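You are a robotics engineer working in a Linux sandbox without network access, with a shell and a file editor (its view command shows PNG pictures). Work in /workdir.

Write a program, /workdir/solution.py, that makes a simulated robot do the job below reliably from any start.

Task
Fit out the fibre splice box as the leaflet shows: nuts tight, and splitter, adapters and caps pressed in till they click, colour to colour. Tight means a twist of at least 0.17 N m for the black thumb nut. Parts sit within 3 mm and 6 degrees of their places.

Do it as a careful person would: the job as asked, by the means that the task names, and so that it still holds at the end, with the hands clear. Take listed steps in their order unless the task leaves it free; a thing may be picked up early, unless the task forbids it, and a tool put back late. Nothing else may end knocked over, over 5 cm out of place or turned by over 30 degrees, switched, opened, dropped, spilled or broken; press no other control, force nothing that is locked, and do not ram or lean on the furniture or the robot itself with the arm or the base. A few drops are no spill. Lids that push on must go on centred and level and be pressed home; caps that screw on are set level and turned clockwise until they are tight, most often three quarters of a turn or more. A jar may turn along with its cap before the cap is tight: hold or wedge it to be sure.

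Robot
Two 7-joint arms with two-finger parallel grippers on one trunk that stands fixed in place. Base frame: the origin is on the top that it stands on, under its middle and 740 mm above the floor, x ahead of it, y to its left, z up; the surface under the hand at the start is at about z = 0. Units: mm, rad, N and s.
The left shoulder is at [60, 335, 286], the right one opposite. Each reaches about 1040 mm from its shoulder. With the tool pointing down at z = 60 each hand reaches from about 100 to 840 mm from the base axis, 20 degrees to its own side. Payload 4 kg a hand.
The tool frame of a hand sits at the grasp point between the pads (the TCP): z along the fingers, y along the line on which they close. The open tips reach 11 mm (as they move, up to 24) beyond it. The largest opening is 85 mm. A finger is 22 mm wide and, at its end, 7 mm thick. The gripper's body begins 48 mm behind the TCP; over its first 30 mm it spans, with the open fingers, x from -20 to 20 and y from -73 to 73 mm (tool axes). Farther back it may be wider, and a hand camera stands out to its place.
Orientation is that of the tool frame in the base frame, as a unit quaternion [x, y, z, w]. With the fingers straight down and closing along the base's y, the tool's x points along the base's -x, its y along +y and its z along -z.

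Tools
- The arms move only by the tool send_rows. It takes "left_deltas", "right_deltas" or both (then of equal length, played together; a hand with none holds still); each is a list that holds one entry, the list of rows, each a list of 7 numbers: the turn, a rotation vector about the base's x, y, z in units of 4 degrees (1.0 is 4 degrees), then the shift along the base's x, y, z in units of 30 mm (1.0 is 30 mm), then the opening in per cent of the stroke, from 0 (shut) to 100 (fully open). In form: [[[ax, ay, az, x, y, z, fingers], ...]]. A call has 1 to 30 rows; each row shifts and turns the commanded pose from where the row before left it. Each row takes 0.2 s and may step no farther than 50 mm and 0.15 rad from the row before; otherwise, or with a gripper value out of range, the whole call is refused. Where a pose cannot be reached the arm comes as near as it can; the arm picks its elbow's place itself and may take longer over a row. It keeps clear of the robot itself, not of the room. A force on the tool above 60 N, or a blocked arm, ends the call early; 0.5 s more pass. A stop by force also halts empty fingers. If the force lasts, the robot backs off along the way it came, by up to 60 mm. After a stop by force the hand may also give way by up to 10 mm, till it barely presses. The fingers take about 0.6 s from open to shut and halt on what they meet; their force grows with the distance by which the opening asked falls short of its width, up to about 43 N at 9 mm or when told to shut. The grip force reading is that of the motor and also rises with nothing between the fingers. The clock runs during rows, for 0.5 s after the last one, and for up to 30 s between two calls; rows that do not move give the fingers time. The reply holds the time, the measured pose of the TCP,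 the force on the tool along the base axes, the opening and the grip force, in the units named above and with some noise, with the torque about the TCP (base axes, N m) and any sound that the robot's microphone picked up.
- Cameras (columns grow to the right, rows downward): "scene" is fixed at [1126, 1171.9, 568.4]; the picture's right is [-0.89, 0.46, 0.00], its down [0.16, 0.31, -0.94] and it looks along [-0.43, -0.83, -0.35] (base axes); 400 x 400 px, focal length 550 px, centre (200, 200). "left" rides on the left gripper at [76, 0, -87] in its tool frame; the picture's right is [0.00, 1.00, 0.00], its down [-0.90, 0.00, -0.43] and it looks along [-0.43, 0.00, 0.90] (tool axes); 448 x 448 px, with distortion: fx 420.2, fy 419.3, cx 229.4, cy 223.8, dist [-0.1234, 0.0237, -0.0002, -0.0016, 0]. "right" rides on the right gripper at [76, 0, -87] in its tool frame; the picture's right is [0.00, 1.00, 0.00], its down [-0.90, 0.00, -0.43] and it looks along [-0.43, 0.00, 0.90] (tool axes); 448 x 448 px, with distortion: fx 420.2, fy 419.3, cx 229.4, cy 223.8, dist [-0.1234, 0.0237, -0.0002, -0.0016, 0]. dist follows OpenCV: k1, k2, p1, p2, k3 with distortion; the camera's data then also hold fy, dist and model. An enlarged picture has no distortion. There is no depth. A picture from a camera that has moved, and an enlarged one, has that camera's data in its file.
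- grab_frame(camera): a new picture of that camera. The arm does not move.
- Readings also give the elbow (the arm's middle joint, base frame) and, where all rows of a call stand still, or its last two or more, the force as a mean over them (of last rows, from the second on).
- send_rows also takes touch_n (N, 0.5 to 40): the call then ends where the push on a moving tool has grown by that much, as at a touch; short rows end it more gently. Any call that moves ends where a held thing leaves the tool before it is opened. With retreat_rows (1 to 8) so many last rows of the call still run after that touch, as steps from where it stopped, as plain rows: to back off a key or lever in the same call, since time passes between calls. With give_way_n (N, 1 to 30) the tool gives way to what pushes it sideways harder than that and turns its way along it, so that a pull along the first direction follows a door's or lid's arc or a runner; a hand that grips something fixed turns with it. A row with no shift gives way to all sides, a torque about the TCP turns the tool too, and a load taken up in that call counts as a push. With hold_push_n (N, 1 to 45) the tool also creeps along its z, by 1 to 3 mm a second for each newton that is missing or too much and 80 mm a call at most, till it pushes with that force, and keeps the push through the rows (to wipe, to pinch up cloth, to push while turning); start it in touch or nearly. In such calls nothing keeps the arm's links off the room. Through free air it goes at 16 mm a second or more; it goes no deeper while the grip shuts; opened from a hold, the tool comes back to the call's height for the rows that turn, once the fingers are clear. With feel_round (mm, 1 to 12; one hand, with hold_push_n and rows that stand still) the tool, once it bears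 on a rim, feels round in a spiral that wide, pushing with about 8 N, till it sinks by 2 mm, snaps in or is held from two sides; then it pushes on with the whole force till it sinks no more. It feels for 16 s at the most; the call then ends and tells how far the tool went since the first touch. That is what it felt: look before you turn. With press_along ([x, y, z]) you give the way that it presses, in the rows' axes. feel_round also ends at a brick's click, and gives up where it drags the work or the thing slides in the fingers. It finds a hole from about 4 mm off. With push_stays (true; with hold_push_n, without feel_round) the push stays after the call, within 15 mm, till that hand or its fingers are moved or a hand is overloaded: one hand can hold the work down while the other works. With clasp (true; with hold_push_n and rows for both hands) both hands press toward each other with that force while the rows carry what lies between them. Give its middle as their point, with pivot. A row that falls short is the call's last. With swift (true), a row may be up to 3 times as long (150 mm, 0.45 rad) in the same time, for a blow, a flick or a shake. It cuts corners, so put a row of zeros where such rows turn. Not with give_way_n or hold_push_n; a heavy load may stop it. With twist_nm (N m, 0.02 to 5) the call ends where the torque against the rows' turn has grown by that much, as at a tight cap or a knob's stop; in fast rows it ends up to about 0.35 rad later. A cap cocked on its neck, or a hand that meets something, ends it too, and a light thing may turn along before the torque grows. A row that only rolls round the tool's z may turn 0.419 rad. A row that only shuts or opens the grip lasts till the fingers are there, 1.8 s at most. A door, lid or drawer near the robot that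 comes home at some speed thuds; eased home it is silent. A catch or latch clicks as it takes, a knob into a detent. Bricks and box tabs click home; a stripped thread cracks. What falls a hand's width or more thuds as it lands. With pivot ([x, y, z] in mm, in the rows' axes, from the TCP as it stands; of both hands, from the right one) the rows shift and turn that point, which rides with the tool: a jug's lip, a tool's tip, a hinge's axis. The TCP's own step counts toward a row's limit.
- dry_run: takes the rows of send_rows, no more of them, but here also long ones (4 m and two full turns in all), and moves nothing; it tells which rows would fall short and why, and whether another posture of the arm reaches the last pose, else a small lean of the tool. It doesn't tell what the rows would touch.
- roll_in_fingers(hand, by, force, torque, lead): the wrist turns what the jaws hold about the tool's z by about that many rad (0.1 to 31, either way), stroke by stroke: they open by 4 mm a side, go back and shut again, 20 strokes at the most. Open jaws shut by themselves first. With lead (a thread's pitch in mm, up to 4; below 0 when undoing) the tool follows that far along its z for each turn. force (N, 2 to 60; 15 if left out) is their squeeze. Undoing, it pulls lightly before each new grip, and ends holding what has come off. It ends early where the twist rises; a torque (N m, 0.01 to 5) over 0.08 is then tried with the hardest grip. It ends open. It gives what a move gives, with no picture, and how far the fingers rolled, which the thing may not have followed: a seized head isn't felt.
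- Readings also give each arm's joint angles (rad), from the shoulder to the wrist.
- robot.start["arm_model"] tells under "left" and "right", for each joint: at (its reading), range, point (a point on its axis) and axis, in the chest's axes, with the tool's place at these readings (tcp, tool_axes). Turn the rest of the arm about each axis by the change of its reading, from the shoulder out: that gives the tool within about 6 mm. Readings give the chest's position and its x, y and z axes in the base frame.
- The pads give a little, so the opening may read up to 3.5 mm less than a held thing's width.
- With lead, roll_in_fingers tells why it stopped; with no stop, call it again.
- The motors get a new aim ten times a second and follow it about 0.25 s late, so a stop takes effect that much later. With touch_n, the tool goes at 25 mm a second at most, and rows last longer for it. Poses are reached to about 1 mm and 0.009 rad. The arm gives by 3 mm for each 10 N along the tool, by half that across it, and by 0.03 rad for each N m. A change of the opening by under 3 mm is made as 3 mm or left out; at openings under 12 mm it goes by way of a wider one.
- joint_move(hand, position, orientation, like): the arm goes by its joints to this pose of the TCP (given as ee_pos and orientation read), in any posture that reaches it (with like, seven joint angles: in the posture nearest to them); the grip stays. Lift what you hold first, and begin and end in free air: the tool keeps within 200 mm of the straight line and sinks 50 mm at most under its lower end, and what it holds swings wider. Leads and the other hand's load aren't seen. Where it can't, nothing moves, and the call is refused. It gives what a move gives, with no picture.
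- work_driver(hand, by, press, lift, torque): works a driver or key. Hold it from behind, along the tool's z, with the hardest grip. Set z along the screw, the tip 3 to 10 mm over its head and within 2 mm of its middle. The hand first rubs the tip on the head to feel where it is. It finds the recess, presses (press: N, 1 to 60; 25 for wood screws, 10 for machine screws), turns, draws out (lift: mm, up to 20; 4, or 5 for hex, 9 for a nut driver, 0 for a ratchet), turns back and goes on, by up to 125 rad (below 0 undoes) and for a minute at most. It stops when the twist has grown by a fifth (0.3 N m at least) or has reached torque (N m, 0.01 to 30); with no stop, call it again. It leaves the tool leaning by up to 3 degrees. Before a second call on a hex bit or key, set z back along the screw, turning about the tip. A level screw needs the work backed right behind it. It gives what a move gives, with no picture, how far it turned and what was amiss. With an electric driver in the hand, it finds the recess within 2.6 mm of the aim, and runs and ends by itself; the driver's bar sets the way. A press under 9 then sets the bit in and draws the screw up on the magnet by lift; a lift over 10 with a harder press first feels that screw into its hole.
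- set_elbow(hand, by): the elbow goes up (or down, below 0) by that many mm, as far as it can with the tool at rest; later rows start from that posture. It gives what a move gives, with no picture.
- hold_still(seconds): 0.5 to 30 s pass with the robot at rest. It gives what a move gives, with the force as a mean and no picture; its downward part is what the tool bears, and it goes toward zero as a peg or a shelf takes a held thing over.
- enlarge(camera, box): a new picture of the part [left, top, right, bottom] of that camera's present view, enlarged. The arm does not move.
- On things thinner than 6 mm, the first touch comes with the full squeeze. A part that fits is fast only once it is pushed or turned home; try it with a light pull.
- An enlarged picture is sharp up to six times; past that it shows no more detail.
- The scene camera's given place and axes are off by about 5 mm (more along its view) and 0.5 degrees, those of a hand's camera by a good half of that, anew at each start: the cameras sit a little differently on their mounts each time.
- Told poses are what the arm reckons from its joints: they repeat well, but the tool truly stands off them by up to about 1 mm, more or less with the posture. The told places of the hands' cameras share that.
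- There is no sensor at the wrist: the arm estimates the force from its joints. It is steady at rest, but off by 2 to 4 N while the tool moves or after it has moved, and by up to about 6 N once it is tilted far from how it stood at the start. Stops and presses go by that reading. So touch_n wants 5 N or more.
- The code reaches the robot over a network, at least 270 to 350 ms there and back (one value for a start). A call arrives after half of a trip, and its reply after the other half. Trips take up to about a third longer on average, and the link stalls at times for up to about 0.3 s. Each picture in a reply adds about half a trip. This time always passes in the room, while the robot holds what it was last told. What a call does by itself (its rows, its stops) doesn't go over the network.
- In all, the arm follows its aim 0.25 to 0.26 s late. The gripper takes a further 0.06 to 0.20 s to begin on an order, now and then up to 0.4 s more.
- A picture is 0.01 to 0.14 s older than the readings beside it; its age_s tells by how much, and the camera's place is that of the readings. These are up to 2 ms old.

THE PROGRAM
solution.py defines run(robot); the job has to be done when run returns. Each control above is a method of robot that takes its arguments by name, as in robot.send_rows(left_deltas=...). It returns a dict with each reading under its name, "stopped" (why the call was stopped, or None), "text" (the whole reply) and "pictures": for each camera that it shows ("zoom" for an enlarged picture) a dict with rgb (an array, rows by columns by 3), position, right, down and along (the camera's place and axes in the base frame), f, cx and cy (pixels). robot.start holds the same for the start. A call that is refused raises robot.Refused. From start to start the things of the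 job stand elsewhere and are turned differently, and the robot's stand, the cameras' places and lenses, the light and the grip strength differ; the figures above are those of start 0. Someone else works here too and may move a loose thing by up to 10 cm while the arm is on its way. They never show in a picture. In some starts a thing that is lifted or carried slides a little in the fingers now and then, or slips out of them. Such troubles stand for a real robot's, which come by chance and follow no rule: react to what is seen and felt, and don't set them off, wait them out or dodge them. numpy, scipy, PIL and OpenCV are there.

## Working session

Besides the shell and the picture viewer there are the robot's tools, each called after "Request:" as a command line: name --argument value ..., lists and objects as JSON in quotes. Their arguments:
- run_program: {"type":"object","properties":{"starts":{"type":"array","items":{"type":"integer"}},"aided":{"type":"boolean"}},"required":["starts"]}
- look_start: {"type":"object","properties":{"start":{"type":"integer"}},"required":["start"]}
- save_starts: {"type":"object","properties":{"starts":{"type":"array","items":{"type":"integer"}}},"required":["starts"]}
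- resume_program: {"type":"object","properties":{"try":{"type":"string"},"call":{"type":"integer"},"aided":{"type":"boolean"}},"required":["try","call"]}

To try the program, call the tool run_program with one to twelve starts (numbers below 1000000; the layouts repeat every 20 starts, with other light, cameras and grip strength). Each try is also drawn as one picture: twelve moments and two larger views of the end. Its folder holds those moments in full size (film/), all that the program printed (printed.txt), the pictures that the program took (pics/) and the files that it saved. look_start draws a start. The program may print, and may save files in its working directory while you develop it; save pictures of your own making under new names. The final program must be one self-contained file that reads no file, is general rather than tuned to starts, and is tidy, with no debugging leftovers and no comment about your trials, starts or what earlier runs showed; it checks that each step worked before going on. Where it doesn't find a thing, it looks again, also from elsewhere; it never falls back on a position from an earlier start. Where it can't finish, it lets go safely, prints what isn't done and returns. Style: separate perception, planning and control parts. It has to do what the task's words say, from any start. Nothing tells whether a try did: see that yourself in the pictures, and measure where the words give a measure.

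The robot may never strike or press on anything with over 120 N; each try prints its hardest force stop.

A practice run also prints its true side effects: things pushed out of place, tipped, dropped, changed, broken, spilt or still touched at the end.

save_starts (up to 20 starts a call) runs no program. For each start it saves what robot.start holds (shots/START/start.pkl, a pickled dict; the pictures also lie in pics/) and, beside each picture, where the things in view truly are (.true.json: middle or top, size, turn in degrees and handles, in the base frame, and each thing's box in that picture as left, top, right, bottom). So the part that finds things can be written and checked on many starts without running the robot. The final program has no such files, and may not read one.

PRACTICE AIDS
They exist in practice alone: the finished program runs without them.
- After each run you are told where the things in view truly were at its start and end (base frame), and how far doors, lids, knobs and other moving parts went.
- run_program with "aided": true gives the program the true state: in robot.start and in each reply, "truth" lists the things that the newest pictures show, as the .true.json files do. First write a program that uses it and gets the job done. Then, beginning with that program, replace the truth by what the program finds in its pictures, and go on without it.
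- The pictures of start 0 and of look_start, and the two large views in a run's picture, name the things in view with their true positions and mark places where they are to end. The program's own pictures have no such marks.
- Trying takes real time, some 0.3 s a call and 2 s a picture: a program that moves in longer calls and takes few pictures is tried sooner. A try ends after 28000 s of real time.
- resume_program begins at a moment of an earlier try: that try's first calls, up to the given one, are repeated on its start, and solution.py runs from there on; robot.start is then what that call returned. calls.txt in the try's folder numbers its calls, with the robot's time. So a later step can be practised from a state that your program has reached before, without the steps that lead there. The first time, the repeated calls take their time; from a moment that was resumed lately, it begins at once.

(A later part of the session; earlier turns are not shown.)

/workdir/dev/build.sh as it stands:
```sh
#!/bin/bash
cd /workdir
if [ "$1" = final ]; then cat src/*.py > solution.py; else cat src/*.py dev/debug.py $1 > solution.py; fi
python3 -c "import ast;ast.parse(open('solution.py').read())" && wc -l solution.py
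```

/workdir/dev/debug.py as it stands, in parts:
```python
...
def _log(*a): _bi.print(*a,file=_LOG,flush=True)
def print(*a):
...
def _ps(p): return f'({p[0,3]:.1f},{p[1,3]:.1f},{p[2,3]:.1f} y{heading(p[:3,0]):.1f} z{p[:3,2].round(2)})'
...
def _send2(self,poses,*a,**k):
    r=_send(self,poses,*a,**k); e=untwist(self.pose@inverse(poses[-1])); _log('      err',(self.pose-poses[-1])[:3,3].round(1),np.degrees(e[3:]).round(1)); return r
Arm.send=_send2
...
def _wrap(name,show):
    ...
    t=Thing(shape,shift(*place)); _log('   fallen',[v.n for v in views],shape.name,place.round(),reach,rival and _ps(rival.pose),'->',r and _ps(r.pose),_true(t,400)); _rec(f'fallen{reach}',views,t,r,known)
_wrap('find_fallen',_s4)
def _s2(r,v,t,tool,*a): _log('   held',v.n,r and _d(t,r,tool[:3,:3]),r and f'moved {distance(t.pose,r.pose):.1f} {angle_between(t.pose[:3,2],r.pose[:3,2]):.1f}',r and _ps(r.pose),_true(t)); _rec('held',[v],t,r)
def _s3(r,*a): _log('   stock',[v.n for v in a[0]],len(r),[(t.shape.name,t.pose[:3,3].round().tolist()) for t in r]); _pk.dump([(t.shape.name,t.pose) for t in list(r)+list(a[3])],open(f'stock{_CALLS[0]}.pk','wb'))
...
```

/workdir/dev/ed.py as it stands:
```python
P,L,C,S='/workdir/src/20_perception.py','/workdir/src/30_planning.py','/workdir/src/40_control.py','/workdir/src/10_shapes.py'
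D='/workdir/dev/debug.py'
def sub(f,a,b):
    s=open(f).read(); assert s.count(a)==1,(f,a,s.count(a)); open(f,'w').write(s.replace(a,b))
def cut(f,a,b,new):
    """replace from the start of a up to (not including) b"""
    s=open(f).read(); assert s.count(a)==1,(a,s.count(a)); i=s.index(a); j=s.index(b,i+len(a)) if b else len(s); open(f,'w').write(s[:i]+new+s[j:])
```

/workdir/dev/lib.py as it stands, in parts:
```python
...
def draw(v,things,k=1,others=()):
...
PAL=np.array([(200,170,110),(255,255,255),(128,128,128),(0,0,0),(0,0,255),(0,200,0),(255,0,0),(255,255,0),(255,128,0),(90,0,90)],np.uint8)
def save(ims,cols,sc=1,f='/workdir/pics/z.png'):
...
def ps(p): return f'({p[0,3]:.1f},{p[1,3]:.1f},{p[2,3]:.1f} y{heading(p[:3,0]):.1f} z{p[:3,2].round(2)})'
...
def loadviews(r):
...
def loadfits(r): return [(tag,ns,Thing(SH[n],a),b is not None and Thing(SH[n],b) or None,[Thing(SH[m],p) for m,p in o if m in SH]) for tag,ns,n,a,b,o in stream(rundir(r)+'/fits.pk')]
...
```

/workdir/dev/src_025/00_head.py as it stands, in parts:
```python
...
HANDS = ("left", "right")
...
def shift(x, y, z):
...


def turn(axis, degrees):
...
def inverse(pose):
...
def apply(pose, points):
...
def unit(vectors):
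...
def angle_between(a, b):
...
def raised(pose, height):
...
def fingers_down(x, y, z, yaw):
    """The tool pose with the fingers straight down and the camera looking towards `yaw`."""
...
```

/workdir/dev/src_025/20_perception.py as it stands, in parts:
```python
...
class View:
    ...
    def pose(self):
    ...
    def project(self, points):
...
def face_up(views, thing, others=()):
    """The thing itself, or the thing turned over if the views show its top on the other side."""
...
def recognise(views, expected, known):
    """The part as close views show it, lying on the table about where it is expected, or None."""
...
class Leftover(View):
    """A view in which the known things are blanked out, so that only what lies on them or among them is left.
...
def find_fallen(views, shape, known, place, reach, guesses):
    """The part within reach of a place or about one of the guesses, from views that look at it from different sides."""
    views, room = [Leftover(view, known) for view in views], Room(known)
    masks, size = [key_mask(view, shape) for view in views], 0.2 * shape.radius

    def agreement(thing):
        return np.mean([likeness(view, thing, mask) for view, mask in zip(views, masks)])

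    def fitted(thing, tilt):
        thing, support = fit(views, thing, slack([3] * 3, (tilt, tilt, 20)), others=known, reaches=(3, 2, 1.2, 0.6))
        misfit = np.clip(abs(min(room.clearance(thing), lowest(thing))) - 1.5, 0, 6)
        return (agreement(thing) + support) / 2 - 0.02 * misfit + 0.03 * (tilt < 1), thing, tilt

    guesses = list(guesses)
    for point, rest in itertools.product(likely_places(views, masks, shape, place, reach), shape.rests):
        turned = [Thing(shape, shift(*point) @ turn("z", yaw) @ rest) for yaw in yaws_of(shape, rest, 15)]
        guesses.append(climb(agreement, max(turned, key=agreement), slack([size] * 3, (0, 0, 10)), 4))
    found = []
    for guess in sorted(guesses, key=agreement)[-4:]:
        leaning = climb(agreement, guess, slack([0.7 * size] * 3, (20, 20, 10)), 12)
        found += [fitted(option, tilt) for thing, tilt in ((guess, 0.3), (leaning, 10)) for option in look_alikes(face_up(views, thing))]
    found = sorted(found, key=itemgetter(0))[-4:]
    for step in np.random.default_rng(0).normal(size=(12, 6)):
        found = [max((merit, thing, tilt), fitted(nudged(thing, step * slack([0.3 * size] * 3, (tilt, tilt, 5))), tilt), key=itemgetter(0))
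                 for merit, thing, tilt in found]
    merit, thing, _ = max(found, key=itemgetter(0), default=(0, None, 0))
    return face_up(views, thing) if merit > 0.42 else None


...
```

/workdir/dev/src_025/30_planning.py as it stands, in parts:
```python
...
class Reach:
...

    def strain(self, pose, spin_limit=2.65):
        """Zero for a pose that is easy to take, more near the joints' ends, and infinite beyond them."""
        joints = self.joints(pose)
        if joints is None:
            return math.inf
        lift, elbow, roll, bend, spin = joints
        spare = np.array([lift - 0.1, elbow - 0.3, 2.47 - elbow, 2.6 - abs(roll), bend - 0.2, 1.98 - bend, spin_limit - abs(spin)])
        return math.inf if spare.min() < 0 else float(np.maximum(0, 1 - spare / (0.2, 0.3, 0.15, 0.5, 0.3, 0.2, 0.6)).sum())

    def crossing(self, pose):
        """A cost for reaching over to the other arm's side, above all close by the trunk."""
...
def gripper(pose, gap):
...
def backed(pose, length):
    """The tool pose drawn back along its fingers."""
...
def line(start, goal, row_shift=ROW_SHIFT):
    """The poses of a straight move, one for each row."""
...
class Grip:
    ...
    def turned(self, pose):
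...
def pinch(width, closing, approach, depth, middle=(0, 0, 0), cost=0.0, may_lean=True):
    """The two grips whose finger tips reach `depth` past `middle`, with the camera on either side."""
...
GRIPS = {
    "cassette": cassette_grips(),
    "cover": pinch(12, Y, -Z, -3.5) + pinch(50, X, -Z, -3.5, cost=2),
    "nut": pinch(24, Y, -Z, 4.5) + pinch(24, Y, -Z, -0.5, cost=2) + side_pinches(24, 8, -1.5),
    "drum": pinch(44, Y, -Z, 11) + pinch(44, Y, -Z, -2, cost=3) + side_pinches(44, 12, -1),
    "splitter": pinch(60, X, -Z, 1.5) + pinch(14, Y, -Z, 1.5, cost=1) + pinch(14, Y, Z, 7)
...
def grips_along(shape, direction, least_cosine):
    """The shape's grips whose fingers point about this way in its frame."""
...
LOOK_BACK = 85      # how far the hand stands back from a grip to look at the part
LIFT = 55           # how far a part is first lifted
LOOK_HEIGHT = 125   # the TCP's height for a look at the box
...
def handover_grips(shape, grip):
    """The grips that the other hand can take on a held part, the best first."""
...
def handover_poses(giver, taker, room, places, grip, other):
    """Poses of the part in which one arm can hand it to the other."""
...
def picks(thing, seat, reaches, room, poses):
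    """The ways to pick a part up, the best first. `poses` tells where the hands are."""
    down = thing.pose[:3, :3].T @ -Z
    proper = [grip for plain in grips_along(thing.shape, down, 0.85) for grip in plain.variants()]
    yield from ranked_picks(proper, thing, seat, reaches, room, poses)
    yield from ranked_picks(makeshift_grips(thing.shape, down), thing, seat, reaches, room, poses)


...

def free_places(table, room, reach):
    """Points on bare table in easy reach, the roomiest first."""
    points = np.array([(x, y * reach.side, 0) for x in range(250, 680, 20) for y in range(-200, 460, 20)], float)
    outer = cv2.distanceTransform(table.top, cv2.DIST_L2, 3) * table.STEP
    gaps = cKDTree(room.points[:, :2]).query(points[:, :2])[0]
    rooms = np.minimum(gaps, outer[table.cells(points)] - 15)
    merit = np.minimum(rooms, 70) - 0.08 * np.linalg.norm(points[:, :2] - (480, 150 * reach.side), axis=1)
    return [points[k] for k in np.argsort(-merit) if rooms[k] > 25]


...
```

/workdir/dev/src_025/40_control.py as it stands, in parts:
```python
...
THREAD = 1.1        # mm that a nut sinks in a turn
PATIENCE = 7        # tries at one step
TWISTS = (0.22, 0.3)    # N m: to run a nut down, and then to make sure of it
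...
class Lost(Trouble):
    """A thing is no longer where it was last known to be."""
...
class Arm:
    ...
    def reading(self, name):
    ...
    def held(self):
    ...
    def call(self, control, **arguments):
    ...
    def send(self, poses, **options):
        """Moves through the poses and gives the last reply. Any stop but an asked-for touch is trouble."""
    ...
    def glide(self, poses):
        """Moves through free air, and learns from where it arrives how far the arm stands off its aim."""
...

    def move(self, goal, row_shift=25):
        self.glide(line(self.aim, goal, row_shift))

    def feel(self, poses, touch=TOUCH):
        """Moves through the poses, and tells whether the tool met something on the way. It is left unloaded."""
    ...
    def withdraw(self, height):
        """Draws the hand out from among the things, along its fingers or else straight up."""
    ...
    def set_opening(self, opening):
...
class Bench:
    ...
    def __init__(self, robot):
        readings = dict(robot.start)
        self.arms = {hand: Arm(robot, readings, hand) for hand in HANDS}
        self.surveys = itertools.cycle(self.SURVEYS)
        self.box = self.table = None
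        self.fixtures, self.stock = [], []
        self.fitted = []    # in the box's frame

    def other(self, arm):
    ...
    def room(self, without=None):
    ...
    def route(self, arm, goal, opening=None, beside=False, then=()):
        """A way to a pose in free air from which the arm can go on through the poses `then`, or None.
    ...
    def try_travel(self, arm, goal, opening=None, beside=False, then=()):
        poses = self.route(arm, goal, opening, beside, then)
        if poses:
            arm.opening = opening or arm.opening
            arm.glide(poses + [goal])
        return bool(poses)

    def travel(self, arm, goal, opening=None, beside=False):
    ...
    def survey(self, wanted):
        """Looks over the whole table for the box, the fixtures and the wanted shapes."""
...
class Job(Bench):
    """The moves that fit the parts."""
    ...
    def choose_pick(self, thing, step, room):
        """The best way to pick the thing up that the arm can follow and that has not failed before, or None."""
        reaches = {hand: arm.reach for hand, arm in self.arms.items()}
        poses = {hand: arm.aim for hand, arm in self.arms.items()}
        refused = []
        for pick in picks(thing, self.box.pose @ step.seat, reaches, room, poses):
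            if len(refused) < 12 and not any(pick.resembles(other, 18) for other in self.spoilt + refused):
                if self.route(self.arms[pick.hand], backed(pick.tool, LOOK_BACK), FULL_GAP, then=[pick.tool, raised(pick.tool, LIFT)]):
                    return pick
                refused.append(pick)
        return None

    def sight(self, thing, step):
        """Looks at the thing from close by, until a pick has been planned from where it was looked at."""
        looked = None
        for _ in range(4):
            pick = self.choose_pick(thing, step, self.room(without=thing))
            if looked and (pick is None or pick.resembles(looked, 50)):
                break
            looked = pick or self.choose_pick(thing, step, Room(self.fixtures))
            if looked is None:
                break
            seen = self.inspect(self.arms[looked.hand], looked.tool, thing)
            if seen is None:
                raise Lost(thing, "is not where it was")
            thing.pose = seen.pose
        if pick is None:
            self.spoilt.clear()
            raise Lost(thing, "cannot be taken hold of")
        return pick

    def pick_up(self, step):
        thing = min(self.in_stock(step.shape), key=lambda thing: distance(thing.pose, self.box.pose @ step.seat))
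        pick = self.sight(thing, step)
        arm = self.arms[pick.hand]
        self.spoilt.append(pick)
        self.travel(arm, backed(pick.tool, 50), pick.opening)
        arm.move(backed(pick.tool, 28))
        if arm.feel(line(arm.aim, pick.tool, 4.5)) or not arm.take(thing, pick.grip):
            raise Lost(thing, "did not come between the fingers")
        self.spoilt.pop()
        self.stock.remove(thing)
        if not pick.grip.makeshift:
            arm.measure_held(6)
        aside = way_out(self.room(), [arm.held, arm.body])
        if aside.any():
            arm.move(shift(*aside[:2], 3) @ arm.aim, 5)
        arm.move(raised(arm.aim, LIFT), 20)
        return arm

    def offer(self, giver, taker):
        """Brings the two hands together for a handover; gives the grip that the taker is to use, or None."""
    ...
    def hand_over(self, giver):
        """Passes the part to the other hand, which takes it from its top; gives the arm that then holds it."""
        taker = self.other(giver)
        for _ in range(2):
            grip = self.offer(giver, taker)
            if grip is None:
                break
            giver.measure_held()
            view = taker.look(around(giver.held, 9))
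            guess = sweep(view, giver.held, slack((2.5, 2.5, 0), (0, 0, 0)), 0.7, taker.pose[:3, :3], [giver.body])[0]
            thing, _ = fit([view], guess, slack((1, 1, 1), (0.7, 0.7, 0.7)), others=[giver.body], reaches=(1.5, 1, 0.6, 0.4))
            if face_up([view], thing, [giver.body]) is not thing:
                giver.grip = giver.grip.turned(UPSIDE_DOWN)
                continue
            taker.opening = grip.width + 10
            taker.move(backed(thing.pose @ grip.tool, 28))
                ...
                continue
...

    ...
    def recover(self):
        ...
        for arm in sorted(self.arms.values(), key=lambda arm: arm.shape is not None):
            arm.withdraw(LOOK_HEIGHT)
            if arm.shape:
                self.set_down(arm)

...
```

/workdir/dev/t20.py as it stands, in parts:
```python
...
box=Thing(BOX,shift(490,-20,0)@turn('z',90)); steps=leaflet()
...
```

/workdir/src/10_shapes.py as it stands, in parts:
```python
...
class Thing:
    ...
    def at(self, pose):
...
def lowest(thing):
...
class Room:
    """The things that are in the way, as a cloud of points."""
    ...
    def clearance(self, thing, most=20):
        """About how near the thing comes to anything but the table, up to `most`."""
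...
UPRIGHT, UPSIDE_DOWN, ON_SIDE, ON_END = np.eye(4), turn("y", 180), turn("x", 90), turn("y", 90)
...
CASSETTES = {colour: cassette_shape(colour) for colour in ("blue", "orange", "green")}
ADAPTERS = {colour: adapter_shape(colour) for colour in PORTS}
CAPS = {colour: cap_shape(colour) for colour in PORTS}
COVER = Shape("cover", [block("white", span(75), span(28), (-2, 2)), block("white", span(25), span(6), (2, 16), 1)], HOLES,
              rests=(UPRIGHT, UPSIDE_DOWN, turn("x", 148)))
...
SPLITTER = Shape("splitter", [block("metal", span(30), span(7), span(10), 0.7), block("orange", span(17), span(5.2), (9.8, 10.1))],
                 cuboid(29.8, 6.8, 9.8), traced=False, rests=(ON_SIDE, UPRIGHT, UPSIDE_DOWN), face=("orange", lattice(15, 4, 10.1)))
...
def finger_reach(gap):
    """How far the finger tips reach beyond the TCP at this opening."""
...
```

View /workdir/pics/z.png

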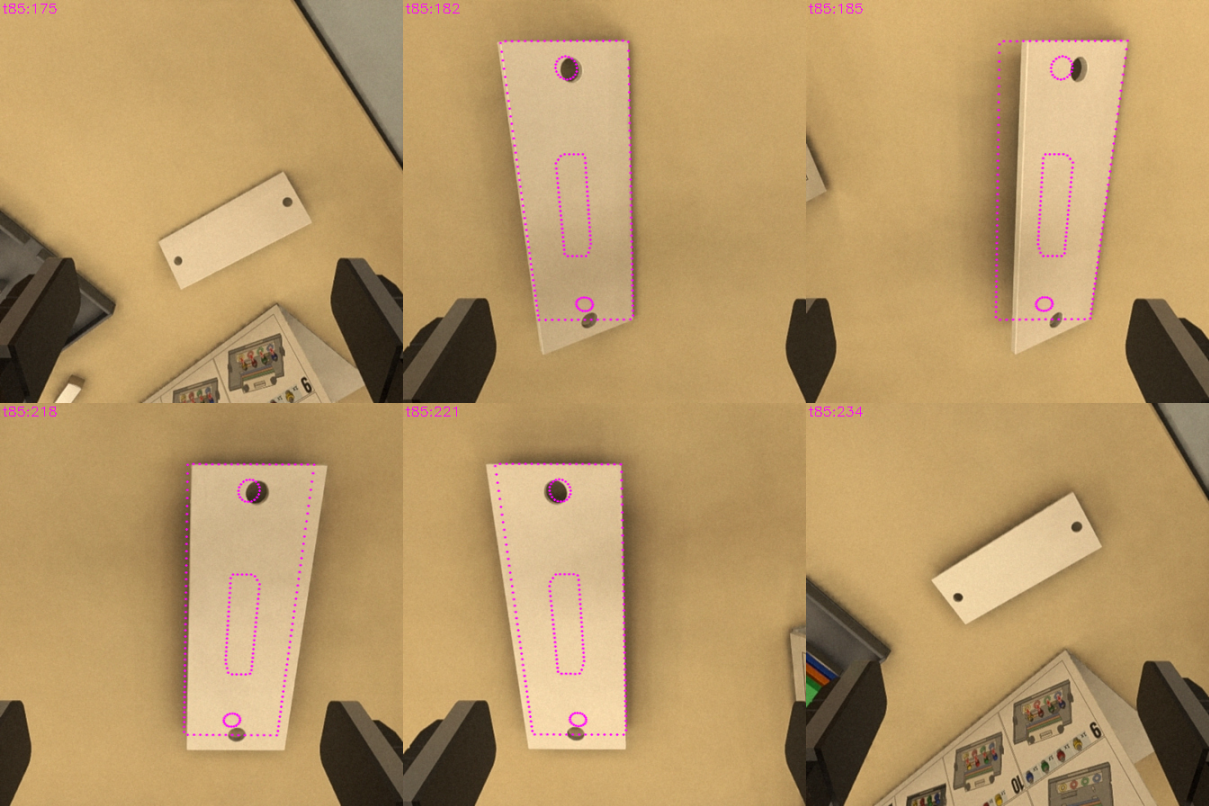

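```bash
cd /workdir/dev && python3 - <<'E'
from ed import *
sub(L,'''pinch(50, X, -Z, -3.5, cost=2),''','''pinch(50, X, -Z, -3.5, cost=2) + pinch(56, Y, Z, 8),''')
sub(L,'grips_along(thing.shape, down, 0.85)','grips_along(thing.shape, down, 0.8)')
sub(P,'''        misfit = np.clip(abs(min(room.clearance(thing), lowest(thing))) - 1.5, 0, 6)
''','''        misfit = np.clip(abs(min(room.clearance(thing), lowest(thing))) - 1.5, 0, 6) + max(0, -3 - lowest(thing))
''')
sub(P,'''    return face_up(views, thing) if merit > 0.42 else None
''','''    if merit < 0.42:
        return None
    return thing.at(thing.pose @ UPSIDE_DOWN) if shape.reversible and thing.pose[2, 2] < 0 else face_up(views, thing)
''')
E
python3 - <<'E'
from lib import *
r='025_start85'; V=loadviews(r)
for tag,ns,a,b,o in loadfits(r):
    if tag=='rec' and a.shape is COVER:
        t=recognise([V[n] for n in ns],a,o); print(ns,b and ps(b.pose),t and ps(t.pose))
r='025_start78'; V=loadviews(r); ims=[]
for tag,ns,a,b,o in loadfits(r):
    if tag=='fallen160' and a.shape is SPLITTER:
        t=find_fallen([V[n] for n in ns],a.shape,o,a.pose[:3,3],160,[a]); print(ns,b and ps(b.pose),t and ps(t.pose))
        if len(ims)<6:
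          for n in ns:
            v=V[n]; u=(v.project(np.array([430,115,10]))).astype(int); x,y=np.clip(u-70,0,448-140)
            ims.append(np.vstack([draw(v,[t],2)[2*y:2*y+280,2*x:2*x+280],cv2.resize(PAL[Leftover(v,o).labels][y:y+140,x:x+140],None,fx=2,fy=2,interpolation=0)]))
save(ims,6,0.8)
E
time python3 t20.py
```

```text
[145, 148] (351.9,-74.4,2.3 y89.4 z[-0.  0.  1.]) (351.9,-74.4,2.3 y89.4 z[-0.  0.  1.])
[182, 185] (404.0,-239.2,1.5 y82.5 z[-0. -0.  1.]) (407.6,-239.8,16.4 y-97.4 z[-0.54  0.07 -0.84])
[218, 221] (404.9,-239.6,2.2 y82.3 z[ 0. -0.  1.]) (403.9,-240.0,16.3 y-97.7 z[-0. -0. -1.])
[243, 246] (404.3,-231.6,2.5 y81.9 z[ 0. -0.  1.]) (403.8,-239.6,15.1 y-98.1 z[-0.  0. -1.])
[459, 462, 465] (437.9,105.0,-6.0 y150.7 z[-0.97  0.17  0.18]) (442.3,107.6,10.1 y-105.9 z[-0.96  0.27 -0.02])
[504, 507, 510] (440.8,105.4,-3.0 y103.0 z[ 0.98 -0.18 -0.07]) (447.9,123.4,15.4 y-105.9 z[ 0. -0. -1.])
[540, 543, 546] None (285.1,120.6,64.5 y86.0 z[ 0.78 -0.06 -0.63])
Counter({(False, 14): 31, (True, 14): 18, (False, 10): 8, None: 6, (False, 7): 5, (False, 4.5): 5, (True, 7): 4, (True, 10): 3}) 1.389003199338913 9.87700343132019
('cap', np.int64(0), [-85.0, -33.0])
('nut', np.int64(0), [-87.0, 79.0])
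('cap', np.int64(0), [49.0, 10.0])
('cap', np.int64(0), [-23.0, -33.0])
('grommet', np.int64(2), [-25.0, -0.0])
('cap', np.int64(1), [-27.0, -9.0])
real	1m1.155s
user	1m59.244s
sys	0m0.215s
```

View /workdir/pics/z.png

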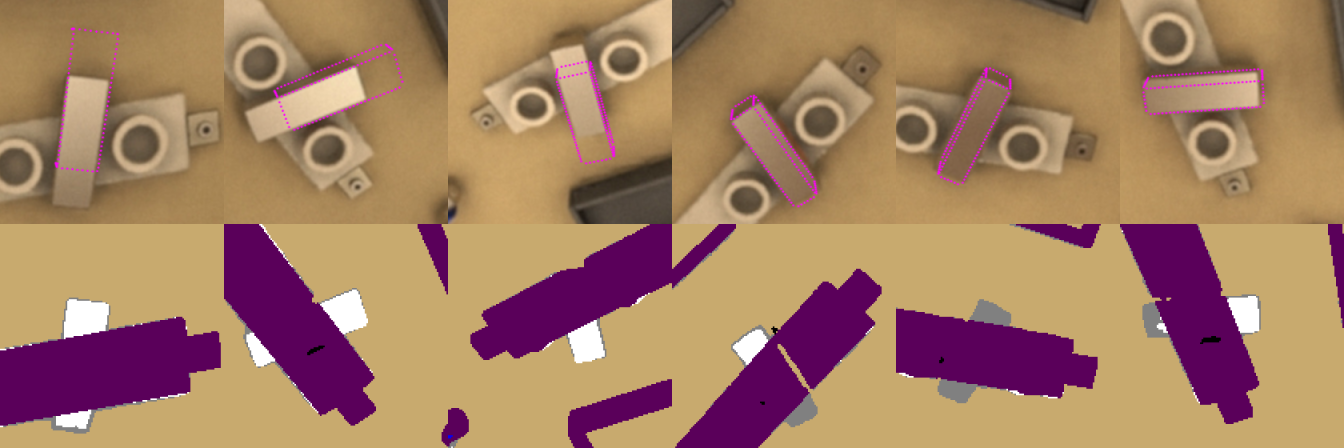

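```bash
cd /workdir && for d in runs/019_* runs/020_* runs/021_* runs/022_* runs/024_*; do [ -f $d/log.txt ] && grep -v "err \[\|fit \| dry " $d/log.txt | grep -B2 "left the fingers" | grep -v "^--" | head -12 | awk -v r=${d#runs/} '/left the fingers/{print r, p2; print "      ", p1, $4,$5,$6} {p2=p1; p1=substr($0,1,46) " " (index($0,"stopped")?substr($0,index($0,"stopped"),18):"")}' ; done | head -90
```

```text
019_start26    held 223 [-0.4  0.1  0.2] [-0.  -0.3 -0.2]  
       224 377s r 4  [652.1, -308.8, 78.0] F [-0.5, - stopped in row 4 ( the green cassette
019_start27    held 283 [-0.3 -0.1  0.3] [0.2 0.6 0.8] mov 
       284 797s r 4  [636.6, -130.8, 81.4] F [-0.2, 0 stopped in row 4 ( the splitter left
019_start27 346 898s l 13  [550.4, 280.2, 83.1] F [0.3, 0. 
       347 899s l 3  [549.9, 279.7, 47.8] F [-1.6, 0. stopped in row 3 ( the splitter left
019_start36    held 191 [ 0.2 -0.1 -0.2] [ 0.  -0.1 -0.1]  
       192 308s r 4  [490.1, -259.4, 84.5] F [0.2, 0. stopped in row 4 ( the cover left
019_start37 297 779s l 4  [509.1, 305.2, 81.8] F [0.8, 0.0 
       299 784s l 30  [526.6, 300.7, 98.5] F [2.2, 0. stopped in row 16  the splitter left
019_start39    held 521 [-0.2 -0.3 -0.4] [-0.  0.  0.] mov 
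       522 720s l 4  [491.0, 220.5, 77.1] F [1.7, -0. stopped in row 4 ( the blue cassette
019_start39    held 706 [-0.4  0.3  0.1] [ 0.  -0.   0.1]  
       707 956s l 4  [489.9, 220.1, 77.2] F [1.3, -1. stopped in row 4 ( the blue cassette
020_start56 190 292s l 4  [457.4, 273.7, 81.5] F [0.2, 0.0 
       192 295s l 12  [441.8, 39.8, 124.9] F [-0.4, 1 stopped in row 7 ( the thumb nut
020_start56 372 912s l 12 {'touch_n': 12.0} [493.3, -151.3 stopped in row 5 (
       373 913s l 2  [494.2, -148.0, 65.8] F [0.6, 1. stopped in row 2 ( the grommet left
020_start58 561 1220s r 3  [446.9, -295.5, 48.6] F [-0.5,  
       562 1222s r 11 {'touch_n': 6} [447.2, -295.4,  stopped in row 6 ( the green adapter
020_start59    held 435 [-0.5 -0.3  0.3] [-0.   0.5  0. ]  
       436 1040s r 4  [274.2, 3.5, 83.4] F [-0.9, -0. stopped in row 4 ( the blue adapter
020_start59 463 1079s r 4  [272.0, 5.2, 83.0] F [-1.9, -1. 
       465 1084s r 20  [490.7, -256.3, 118.0] F [-0.5 stopped in row 19  the blue adapter
021_start61 452 1089s l 4  [409.7, 356.9, 83.1] F [1.0, 0. 
       454 1092s l 10  [490.4, 297.1, 116.6] F [0.7,  stopped in row 10  the green adapter
021_start62 79 153s r 4  [267.8, -299.6, 78.6] F [-0.5, -1 
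       81 157s r 30  [413.8, -281.6, 110.7] F [-2.7,  stopped in row 11  the blue cassette
021_start65 394 976s l 4  [332.3, 210.3, 83.3] F [-0.4, 0. 
       396 980s l 26  [331.6, 219.7, 94.3] F [1.0, 0. stopped in row 9 ( the blue adapter
021_start66 184 316s l 4  [352.9, 256.5, 82.4] F [-0.2, -0 
       186 321s l 30  [463.1, 213.3, 125.4] F [0.8, 0 stopped in row 15  the thumb nut
021_start99 518 1183s l 12  [469.9, 479.4, 319.7] F [1.6,  
       520 1186s r 23  [508.6, 79.3, 129.1] F [4.1, - stopped in row 8 ( the red adapter
021_start99 706 1468s l 4  [595.6, 111.0, 82.2] F [0.1, 1. 
       708 1470s l 21  [570.2, 68.3, 90.5] F [1.3, 1. stopped in row 4 ( the red cap
021_start99 1146 2137s l 4  [490.6, 219.4, 83.5] F [0.6, 0 
       1148 2140s l 26  [485.8, 151.3, 91.1] F [-0.4, stopped in row 6 ( the red cap
024_start100 515 1182s l 4  [341.0, 92.9, 83.0] F [0.6, 1.6 
       517 1187s l 22  [509.0, 297.1, 116.9] F [3.2,  stopped in row 21  the yellow adapter
024_start105    held 202 [-0.3 -0.3  0.2] [-0.  -0.2  0.2]  
       203 338s r 4  [353.0, -74.3, 85.1] F [-0.8, 0. stopped in row 4 ( the cover left
024_start114 299 859s l 8  [470.2, 481.3, 319.7] F [0.6, 0. 
       301 865s r 22  [496.2, 1.3, 125.2] F [-3.2, -0 stopped in row 21  the splitter left
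024_start119 222 559s l 4  [599.1, 215.9, 81.9] F [0.0, -0. 
       224 564s l 23  [481.4, 82.4, 109.8] F [1.9, 1. stopped in row 14  the thumb nut
024_start125 206 514s l 2  [452.9, -4.4, 95.0] F [-1.4, 0.9 
       207 517s l roll_in_fingers {'by': 0.5, 'force' stopped: the jaws  the thumb nut
```

```bash
cd /workdir/dev && python3 - <<'E'
from ed import *
sub(L,'''    def strain(self, pose, spin_limit=2.65):''','''    def elbow_height(self, pose):
        """How high the elbow can be; for a stretched arm, the height of the shoulder."""
        joints = self.joints(pose)
        return self.shoulder[2] + (self.upper * math.cos(joints[0]) if joints else 0)

    def strain(self, pose, spin_limit=2.65):''')
sub(D,'''_log('      err',(self.pose-poses[-1])[:3,3].round(1),np.degrees(e[3:]).round(1)); return r''','''_log('      err',(self.pose-poses[-1])[:3,3].round(1),np.degrees(e[3:]).round(1),'elbow',self.reading('elbow').round(),'sag',round(self.reach.elbow_height(self.pose)-self.reading('elbow')[2]),'lean',round(angle_between(self.pose[:3,2],-Z)),'link',_link(self)); return r
_BOARD=[]
def _link(arm):
    if not _BOARD: return 999
    e,w=arm.reading('elbow'),apply(arm.pose,(0,0,-arm.reach.hand))
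    return round(_BOARD[-1].query(np.r_[np.linspace(arm.reach.shoulder,e,20),np.linspace(e,w,20)])[0].min())''')
sub(D,'''_wrap('find_fallen',_s4)''','''_wrap('find_fallen',_s4)
_wrap('find_board',lambda r,*a: r and _BOARD.append(cKDTree(Room([r]).points)))''')
E
cat > x_elbow.py <<'E'

def _work3(self):
    self.survey([])
    for shape,k in ((ADAPTERS['red'],6),(CAPS['red'],4),(SPLITTER,4),(CASSETTES['blue'],2)):
      for giver in self.arms.values():
        g=GRIPS[shape.kind][k]; taker=self.other(giver); room=self.room()
        places = [place + (0, 0, 110) for place in free_places(self.table, room, giver.reach)[:40]] + [(480, 0, 200)]
        if shape is SPLITTER: places=[np.array((588,-151*giver.reach.side,110))]+places
        self.travel(giver,fingers_down(483,176*giver.reach.side,130,110*giver.reach.side))
        grip=handover_grips(shape,g)[0]; pose=next(handover_poses(giver.reach,taker.reach,room,places,g,grip),None)
        _log('##',shape.name,giver.hand,pose is not None and _ps(pose))
        if pose is None: continue
        for arm,goal in ((giver,pose@g.tool),(taker,backed(pose@grip.tool,70))):
            poses=self.route(arm,goal,30,beside=arm is taker)
            if not poses: _log('no route'); continue
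            for _,piece in itertools.groupby(poses,key=lambda p:angle_between(p[:3,2],-Z)//24):
                arm.glide(list(piece)); sag=arm.reach.elbow_height(arm.pose)-arm.reading('elbow')[2]
                if sag>40: arm.call('set_elbow',hand=arm.hand,by=float(sag)); arm.send([arm.aim])
Job.work=_work3
E
./build.sh dev/x_elbow.py
```

```text
2165 solution.py
```

Request:
run_program --starts '[13]' --aided true

```text
start 13: the program ran to its end; ended at 414 s after 187 calls; force stops 0; side effects: none; picture: runs/026_start13/film.png
truly, at the start (base frame, mm): splice box base middle [509.0, 73.0, 35.0], turned 90.0 degrees; cable grommet middle [294.0, 345.0, 13.0], turned -63.0 degrees; cable grommet middle [612.0, 365.0, 13.0], turned 162.0 degrees; slack fibre drum middle [660.0, 76.0, 13.0], turned 35.0 degrees; blue splice cassette middle [555.0, -201.0, 6.0], turned 85.0 degrees; orange splice cassette middle [460.0, -221.0, 6.0], turned 100.0 degrees; green splice cassette middle [645.0, -212.0, 6.0], turned 89.0 degrees; cassette cover middle [352.0, -150.0, 9.0], turned 83.0 degrees; blue bulkhead adapter middle [650.0, 165.0, 12.0], turned -46.0 degrees; blue sealing cap middle [292.0, 421.0, 9.0], turned -72.0 degrees; green bulkhead adapter middle [588.0, 429.0, 12.0], turned 59.0 degrees; green sealing cap middle [466.0, 380.0, 9.0], turned 173.0 degrees; red bulkhead adapter middle [403.0, 361.0, 12.0], turned 36.0 degrees; red sealing cap middle [503.0, 337.0, 9.0], turned 14.0 degrees; yellow bulkhead adapter middle [370.0, 3.0, 12.0], turned 160.0 degrees; yellow sealing cap middle [569.0, 364.0, 9.0], turned -68.0 degrees
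truly, at the end (base frame, mm): splice box base middle [509.0, 73.0, 35.0], turned 90.0 degrees; cable grommet middle [294.0, 345.0, 13.0], turned -63.0 degrees; cable grommet middle [612.0, 365.0, 13.0], turned 162.0 degrees; slack fibre drum middle [660.0, 76.0, 13.0], turned 35.0 degrees; blue splice cassette middle [555.0, -201.0, 6.0], turned 85.0 degrees; orange splice cassette middle [460.0, -221.0, 6.0], turned 100.0 degrees; green splice cassette middle [645.0, -212.0, 6.0], turned 89.0 degrees; cassette cover middle [352.0, -150.0, 9.0], turned 83.0 degrees; blue bulkhead adapter middle [650.0, 165.0, 12.0], turned -46.0 degrees; blue sealing cap middle [292.0, 421.0, 9.0], turned -72.0 degrees; green bulkhead adapter middle [588.0, 429.0, 12.0], turned 59.0 degrees; green sealing cap middle [466.0, 380.0, 9.0], turned 173.0 degrees; red bulkhead adapter middle [403.0, 361.0, 12.0], turned 36.0 degrees; red sealing cap middle [503.0, 337.0, 9.0], turned 14.0 degrees; yellow bulkhead adapter middle [370.0, 3.0, 12.0], turned 160.0 degrees; yellow sealing cap middle [569.0, 364.0, 9.0], turned -68.0 degrees
187 Not done: blue cassette, orange cassette, green cassette, cover, thumb nut, thumb nut, drum, splitter, grommet, grommet, blue adapter, green adapter, red adapter, yellow adapter, blue cap, green cap, red cap, yellow cap
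```

```bash
cd /workdir && grep "sag\|^##\|set_elbow" runs/026_start13/log.txt | sed -e 's/.*err \(\[[^]]*\]\).*elbow/\1 E/' -e "s/F \[.*gap [0-9.]* [0-9.]*//" | tr -s ' ' | cut -c1-170 | awk '/^##/{print; next} /set_elbow/{printf " <set %s>", $6; next} {n=split($0,a," "); printf " (s%s l%s d%s)", a[n-4],a[n-2],a[n]}' | fold -w 220; grep "set_elbow" runs/026_start13/log.txt | head -5 | cut -c1-300
```

```text
 (s71 l0 d999) (s7 l0 d999) (s23 l0 d999) (s18 l0 d999) (s24 l0 d999) (s2 l0 d999) (s2 l0 d999) (s5 l0 d999) (s13 l0 d999) (s9 l0 d999) (s1 l0 d999) (s6 l0 d999) (s2 l0 d999) (s0 l0 d999) (s-1 l0 d999) (s3 l0 d999) (s2 l
0 d999) (s-2 l0 d137) (s-5 l0 d118) (s7 l0 d123) (s28 l0 d111) (s1 l0 d161) (s26 l0 d110) (s27 l0 d101) (s8 l0 d106) (s3 l0 d104) (s15 l0 d117)## red adapter left (490.0,380.0,110.0 y0.0 z[ 0. -0.71 0.71])
 (s9 l23 d121) (s3 l45 d121) (s0 l23 d160) (s-3 l45 d125) (s7 l0 d121) (s0 l0 d160)## red adapter right (490.0,-160.0,110.0 y180.0 z[0. 0.71 0.71])
 (s0 l23 d161) (s1 l45 d162) (s7 l23 d121) (s14 l45 d111) (s1 l0 d162) (s20 l0 d117)## red cap left (310.0,320.0,180.0 y0.0 z[ 0. -1. 0.])
 (s32 l22 d121) (s67 l45 d121) <set 66.85395817159497}> (s5 l45 d121) (s4 l67 d121) (s3 l90 d121) (s1 l21 d162) (s0 l45 d162) (s9 l69 d161) (s47 l90 d125) <set 47.433066087513964}> (s6 l90 d123) (s2 l0 d121) (s10 l0 d149
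)## red cap right (450.0,-160.0,180.0 y0.0 z[0. 1. 0.])
 (s5 l18 d157) (s3 l42 d161) (s2 l66 d162) (s1 l90 d162) (s1 l23 d121) (s1 l48 d121) (s2 l71 d115) (s11 l90 d100) (s4 l0 d162) (s2 l0 d114)## splitter left (588.0,-151.0,180.0 y180.0 z[ 0. -1. 0.])
 (s3 l23 d113) (s3 l46 d110) (s5 l71 d101) (s13 l90 d91) (s8 l21 d162) (s14 l45 d162) (s9 l69 d162) (s1 l90 d162) (s2 l0 d121) (s-1 l0 d157)## splitter right (588.0,151.0,180.0 y0.0 z[0. 1. 0.])
 (s0 l22 d160) (s6 l45 d161) (s21 l67 d162) (s44 l90 d160) <set 44.23000335694428}> (s4 l90 d150) (s2 l21 d121) (s2 l45 d121) (s2 l69 d121) (s4 l90 d119) (s3 l0 d162) (s3 l0 d114)## blue cassette left (310.0,320.0,180.0 
y180.0 z[ 0. -1. 0.])
 (s1 l23 d119) (s1 l46 d121) (s8 l71 d121) (s8 l90 d121) (s1 l24 d162) (s1 l47 d162) (s-1 l71 d155) (s9 l90 d129) (s5 l0 d121) (s8 l0 d150)## blue cassette right (490.0,-160.0,180.0 y0.0 z[0. 1. 0.])
 (s5 l22 d158) (s4 l45 d161) (s2 l72 d162) (s2 l90 d162) (s3 l23 d121) (s4 l47 d121) (s10 l71 d118) (s29 l90 d106) (s4 l0 d121) (s3 l0 d162)## Not done: blue cassette, orange cassette, green cassette, cover, thumb nut, t
humb nut, drum, splitter, grommet, grommet, blue adapter, green adapter, red adapter, yell
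94 190s l set_elbow {'by': 66.85395817159497} [395.9, 261.2, 155.3] F [0.3, 0.0, -0.2] gap 85.1 0.0
103 208s r set_elbow {'by': 47.433066087513964} [310.3, 230.9, 179.3] F [-1.7, -4.6, 0.8] gap 85.1 0.1
146 314s r set_elbow {'by': 44.23000335694428} [587.6, 132.6, 179.4] F [-1.4, -4.1, 0.7] gap 85.1 0.0
```

```bash
cd /workdir/dev && python3 - <<'E'
from ed import *
sub(C,'''    def move(self, goal, row_shift=25):''','''    def raise_elbow(self):
        sag = self.reach.elbow_height(self.pose) - self.reading("elbow")[2]
        if sag > 45:
            self.call("set_elbow", hand=self.hand, by=float(sag))

    def follow(self, route):
        """Goes along a route. The elbow sinks towards the leaflet as the tool leans over, so it is put up on the way."""
        for _, poses in itertools.groupby(route, key=lambda pose: angle_between(pose[:3, 2], -Z) // 32):
            self.glide(list(poses))
            self.raise_elbow()

    def move(self, goal, row_shift=25):''')
sub(C,'            arm.glide(poses + [goal])\n','            arm.follow(poses + [goal])\n')
sub(C,'''            arm.withdraw(LOOK_HEIGHT)
            if arm.shape:''','''            arm.raise_elbow()
            arm.withdraw(LOOK_HEIGHT)
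            if arm.shape:''')
sub(C,'''            if face_up([view], thing, [giver.body]) is not thing:
                giver.grip = giver.grip.turned(UPSIDE_DOWN)
                continue
''','''            thing = face_up([view], thing, [giver.body])
            if thing.pose[:3, 2] @ giver.held.pose[:3, 2] < 0:
                giver.grip = giver.grip.turned(UPSIDE_DOWN)
            if angle_between((thing.pose @ grip.tool)[:3, 2], taker.aim[:3, 2]) > 20:
                continue
''')
sub(C,'PATIENCE = 7        #','PATIENCE = 10       #')
sub(L,'''def free_places(table, room, reach):''','''def drags(thing, reaches, room):
    """Ways to slide a part out of a tight place under the tips of the shut fingers: the hand, its pose and the step."""
    corners = apply(thing.pose, thing.shape.corners)
    top = corners[corners[:, 2] > corners[:, 2].max() - 1].mean(axis=0)
    walls = cKDTree(room.points[room.points[:, 2] > top[2] - 7, :2])

    def tightest(item, step):
        return min(room.clearance(item.at(shift(*step * share) @ item.pose), 4) for share in (0.25, 0.5, 0.75, 1))

    def merit(step):
        return min(walls.query(thing.pose[:2, 3] + step[:2])[0], thing.shape.radius + 20) - 0.15 * np.linalg.norm(step)

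    steps = [length * turn("z", yaw)[:3, 0] for length in (12, 22, 32) for yaw in range(0, 360, 20)]
    least = min(room.clearance(thing), 0) - 1.5
    for step in (step for step in sorted(steps, key=merit, reverse=True) if tightest(thing, step) > least):
        for ahead, lean, yaw in itertools.product((0, 5), (0, 20, -20), range(0, 360, 20)):
            tip = shift(11 * np.sign(lean), 0, -finger_reach(0))
            tool = fingers_down(*top + ahead * unit(step), yaw) @ turn("y", lean) @ tip
            hands = [hand for hand, reach in reaches.items()
                     if reach.strain(tool) + reach.strain(backed(tool, LOOK_BACK)) + reach.crossing(tool) < 1]
            if hands and min(tightest(gripper(tool, 0), way) for way in (0 * step, step, -25 * tool[:3, 2])) > 1.5:
                yield hands[0], tool, step
                break


def free_places(table, room, reach):''')
sub(C,'''        self.surveys = itertools.cycle(self.SURVEYS)
''','''        self.reaches = {hand: arm.reach for hand, arm in self.arms.items()}
        self.surveys = itertools.cycle(self.SURVEYS)
''')
sub(C,'''        reaches = {hand: arm.reach for hand, arm in self.arms.items()}
        poses =''','''        poses =''')
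sub(C,'self.box.pose @ step.seat, reaches, room, poses)','self.box.pose @ step.seat, self.reaches, room, poses)')
sub(C,'''        if pick is None:
            self.spoilt.clear()
            raise Lost(thing, "cannot be taken hold of")
        return pick
''','''        if pick is None or len(self.spoilt) > 1:
            self.spoilt.clear()
            if looked:
                self.drag_free(thing)
            raise Lost(thing, "could not be taken hold of where it lay")
        return pick

    def drag_free(self, thing):
        """Slides a part away from what is around it, with the shut fingers pressed lightly on its top."""
        for hand, tool, step in itertools.islice(drags(thing, self.reaches, self.room(without=thing)), 5):
            arm = self.arms[hand]
            if self.try_travel(arm, backed(tool, LOOK_BACK), then=[tool]):
                arm.set_opening(0)
                arm.move(backed(tool, 20))
                arm.feel(line(arm.aim, tool, 3) + line(tool, raised(tool, -5), 2), 6)
                pressed = raised(arm.aim, -2.5)
                arm.send([pressed] * 2 + line(pressed, shift(*step) @ pressed, 3), touch_n=20)
                arm.move(raised(arm.aim, 6), 2)
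                return
''')
sub(C,'''        self.spoilt.pop()
        self.stock.remove(thing)
''','''        self.stock.remove(thing)
''')
sub(C,'''        arm.move(raised(arm.aim, LIFT), 20)
        return arm
''','''        arm.move(raised(arm.aim, LIFT), 20)
        self.spoilt.clear()
        return arm
''')
E
cat > t23.py <<'E'
exec(open('t20.py').read().split("    t0=time.time(); p=next")[0]+'''
    P=lambda t:next(picks(t,box.pose@step.seat,R,room,{h:fingers_down(0,0,0,0) for h in HANDS}),None)
    p=P(t)
    if p and not (p.opening-p.grip.width<8): return None
    t0=time.time(); d=next(drags(t,R,room),None); dt=time.time()-t0
    q=d and P(t.at(shift(*d[2])@t.pose))
    return sh.kind,int(ri),apply(inverse(box.pose),t.pose[:3,3]).round()[:2].tolist(),bool(p),d and (d[0],round(angle_between(d[1][:3,2],-Z)),round(lowest(gripper(d[1],0)),1),(box.pose[:3,:3].T@d[2]).round()[:2].tolist()),q and (q.grip.makeshift,q.opening-q.grip.width),round(dt)
with Pool(2) as p:
    for r in p.map(one,range(140),1):
        if r: print(*r)
''')
E
time python3 t23.py
```

```text
cap 0 [-85.0, -33.0] False ('left', 20, 23.2, [-10.0, 6.0]) (True, 14) 2
cap 1 [84.0, -9.0] True ('left', 0, 27.0, [14.0, 17.0]) (True, 14) 0
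cap 1 [111.0, 52.0] True ('right', 0, 27.0, [0.0, -12.0]) (False, 14) 0
cap 0 [90.0, -17.0] True ('left', 0, 23.2, [8.0, 21.0]) (False, 14) 0
grommet 2 [86.0, -14.0] True ('left', 0, 30.6, [32.0, 6.0]) (True, 14) 0
cap 1 [95.0, -11.0] True ('left', 0, 27.0, [11.0, 30.0]) (True, 14) 0
nut 0 [-87.0, 79.0] False None None 21
drum 1 [89.0, 6.0] True ('left', 0, 50.2, [14.0, -17.0]) (False, 14) 0
cap 1 [91.0, -27.0] True ('left', 0, 27.0, [4.0, 11.0]) (True, 7) 0
cap 0 [49.0, 10.0] False None None 19
nut 0 [-78.0, -17.0] True ('left', 0, 20.3, [-19.0, 11.0]) (False, 10) 0
cap 0 [115.0, 16.0] True ('left', 0, 23.2, [-19.0, -11.0]) (False, 14) 0
cap 0 [-23.0, -33.0] False ('left', 0, 23.2, [8.0, 21.0]) None 0
splitter 1 [-105.0, 24.0] True ('left', 0, 26.3, [4.0, 11.0]) (True, 14) 0
nut 0 [87.0, 23.0] True None None 72
grommet 2 [-25.0, -0.0] False ('left', 0, 30.6, [10.0, -6.0]) (True, 10) 0
adapter 0 [107.0, 65.0] True ('left', 0, 30.7, [8.0, 9.0]) (True, 14) 0
cap 1 [-27.0, -9.0] False ('left', 0, 27.0, [12.0, 2.0]) (True, 14) 0
cap 0 [-86.0, 70.0] True None None 44
cap 0 [115.0, 18.0] True ('left', 0, 23.2, [-19.0, -11.0]) (False, 14) 0
adapter 0 [-26.0, -25.0] True ('left', 0, 30.7, [10.0, 6.0]) None 0
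cap 1 [-105.0, -51.0] False ('left', 0, 27.0, [-12.0, -2.0]) (True, 4.5) 0
adapter 1 [-26.0, -5.0] True ('left', 0, 41.6, [0.0, -12.0]) (False, 14) 0
cap 1 [54.0, 15.0] True None None 13
grommet 2 [-96.0, -36.0] True ('left', 0, 30.6, [-28.0, 16.0]) (True, 14) 0
cap 1 [27.0, 13.0] False None None 16
adapter 0 [-4.0, -12.0] False ('left', 0, 30.7, [-10.0, -6.0]) None 0
splitter 0 [104.0, 60.0] False ('left', 20, 20.1, [-4.0, -11.0]) (True, 4.5) 0
grommet 2 [-99.0, -4.0] True ('left', 0, 30.6, [-11.0, 30.0]) (True, 10) 0
cap 1 [-95.0, 34.0] True ('left', 0, 27.0, [-12.0, -2.0]) (True, 14) 0
nut 1 [-104.0, -49.0] True ('left', 0, 30.0, [-11.0, 30.0]) (False, 10) 0
adapter 0 [106.0, 3.0] True ('left', 0, 30.7, [8.0, 21.0]) (True, 14) 0
cap 0 [106.0, 79.0] True ('left', 0, 23.2, [-4.0, -11.0]) (False, 7) 0
cap 1 [27.0, 13.0] False None None 16
cap 0 [-86.0, 41.0] True None None 67
real	4m25.206s
user	7m49.268s
sys	0m0.325s
```

```bash
cd /workdir/dev && python3 - <<'E'
from ed import *
cut(L,'def drags(thing, reaches, room):','def free_places(','''def touches(point, reaches, room):
    """The hands and poses that put the tips of the shut fingers on a point."""
    for (lean, aside), yaw in itertools.product(((0, 0), (0, 8), (0, -8), (15, 6), (-15, -6)), range(0, 360, 15)):
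        tool = fingers_down(*point, yaw) @ turn("y", lean) @ shift(aside, 0, -finger_reach(0))
        if all(room.clearance(gripper(backed(tool, back), 0), 2) > 1.2 for back in (0, 20)):
            yield from ((hand, tool) for hand, reach in reaches.items()
                        if reach.strain(tool) + reach.strain(backed(tool, LOOK_BACK)) + reach.crossing(tool) < 1)


def drags(thing, reaches, room):
    """Ways to slide a part out of a tight place with a touch on its top: the hand, its pose and the step to make."""
    corners = apply(thing.pose, thing.shape.corners)
    top = corners[corners[:, 2] > corners[:, 2].max() - 1].mean(axis=0)
    walls, starts = cKDTree(room.points[room.points[:, 2] > top[2] - 7, :2]), list(touches(top, reaches, room))

    def passes(item, step, margin):
        return all(room.clearance(item.at(shift(*step * share) @ item.pose), 2) > margin for share in (1, 0.75, 0.5, 0.25))

    def merit(step):
        return min(walls.query(thing.pose[:2, 3] + step[:2])[0], thing.shape.radius + 20) - 0.1 * np.linalg.norm(step)

    steps = [length * turn("z", yaw)[:3, 0] for length in (12, 22, 32, 45) for yaw in range(0, 360, 15)]
    for step in sorted(steps, key=merit, reverse=True):
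        if passes(thing, step, min(room.clearance(thing), 0) - 1.5):
            yield from itertools.islice(((hand, tool, step) for hand, tool in starts if passes(gripper(tool, 0), step, 1)), 2)


''')
E
time python3 t23.py | grep False.*[0-9]$ | grep "\] False\|None"
```

```text
cap 0 [-85.0, -33.0] False ('left', 0, 23.2, [-10.0, 6.0]) (True, 14) 0
nut 0 [-87.0, 79.0] False None None 0
cap 0 [49.0, 10.0] False None None 1
cap 0 [-23.0, -33.0] False ('left', 0, 23.2, [11.0, 19.0]) (True, 4.5) 1
grommet 2 [-25.0, -0.0] False ('left', 0, 30.6, [10.0, -6.0]) (True, 10) 1
cap 1 [-27.0, -9.0] False ('left', 0, 27.0, [12.0, 0.0]) (True, 14) 1
cap 1 [-105.0, -51.0] False ('left', 0, 27.0, [-12.0, -3.0]) (True, 7) 0
cap 1 [27.0, 13.0] False None None 1
adapter 0 [-4.0, -12.0] False ('left', 0, 30.7, [-10.0, -6.0]) None 0
splitter 0 [104.0, 60.0] False ('left', 0, 20.1, [-3.0, -12.0]) (True, 4.5) 0
cap 1 [27.0, 13.0] False None None 1
real	2m5.556s
user	4m5.440s
sys	0m0.277s
```

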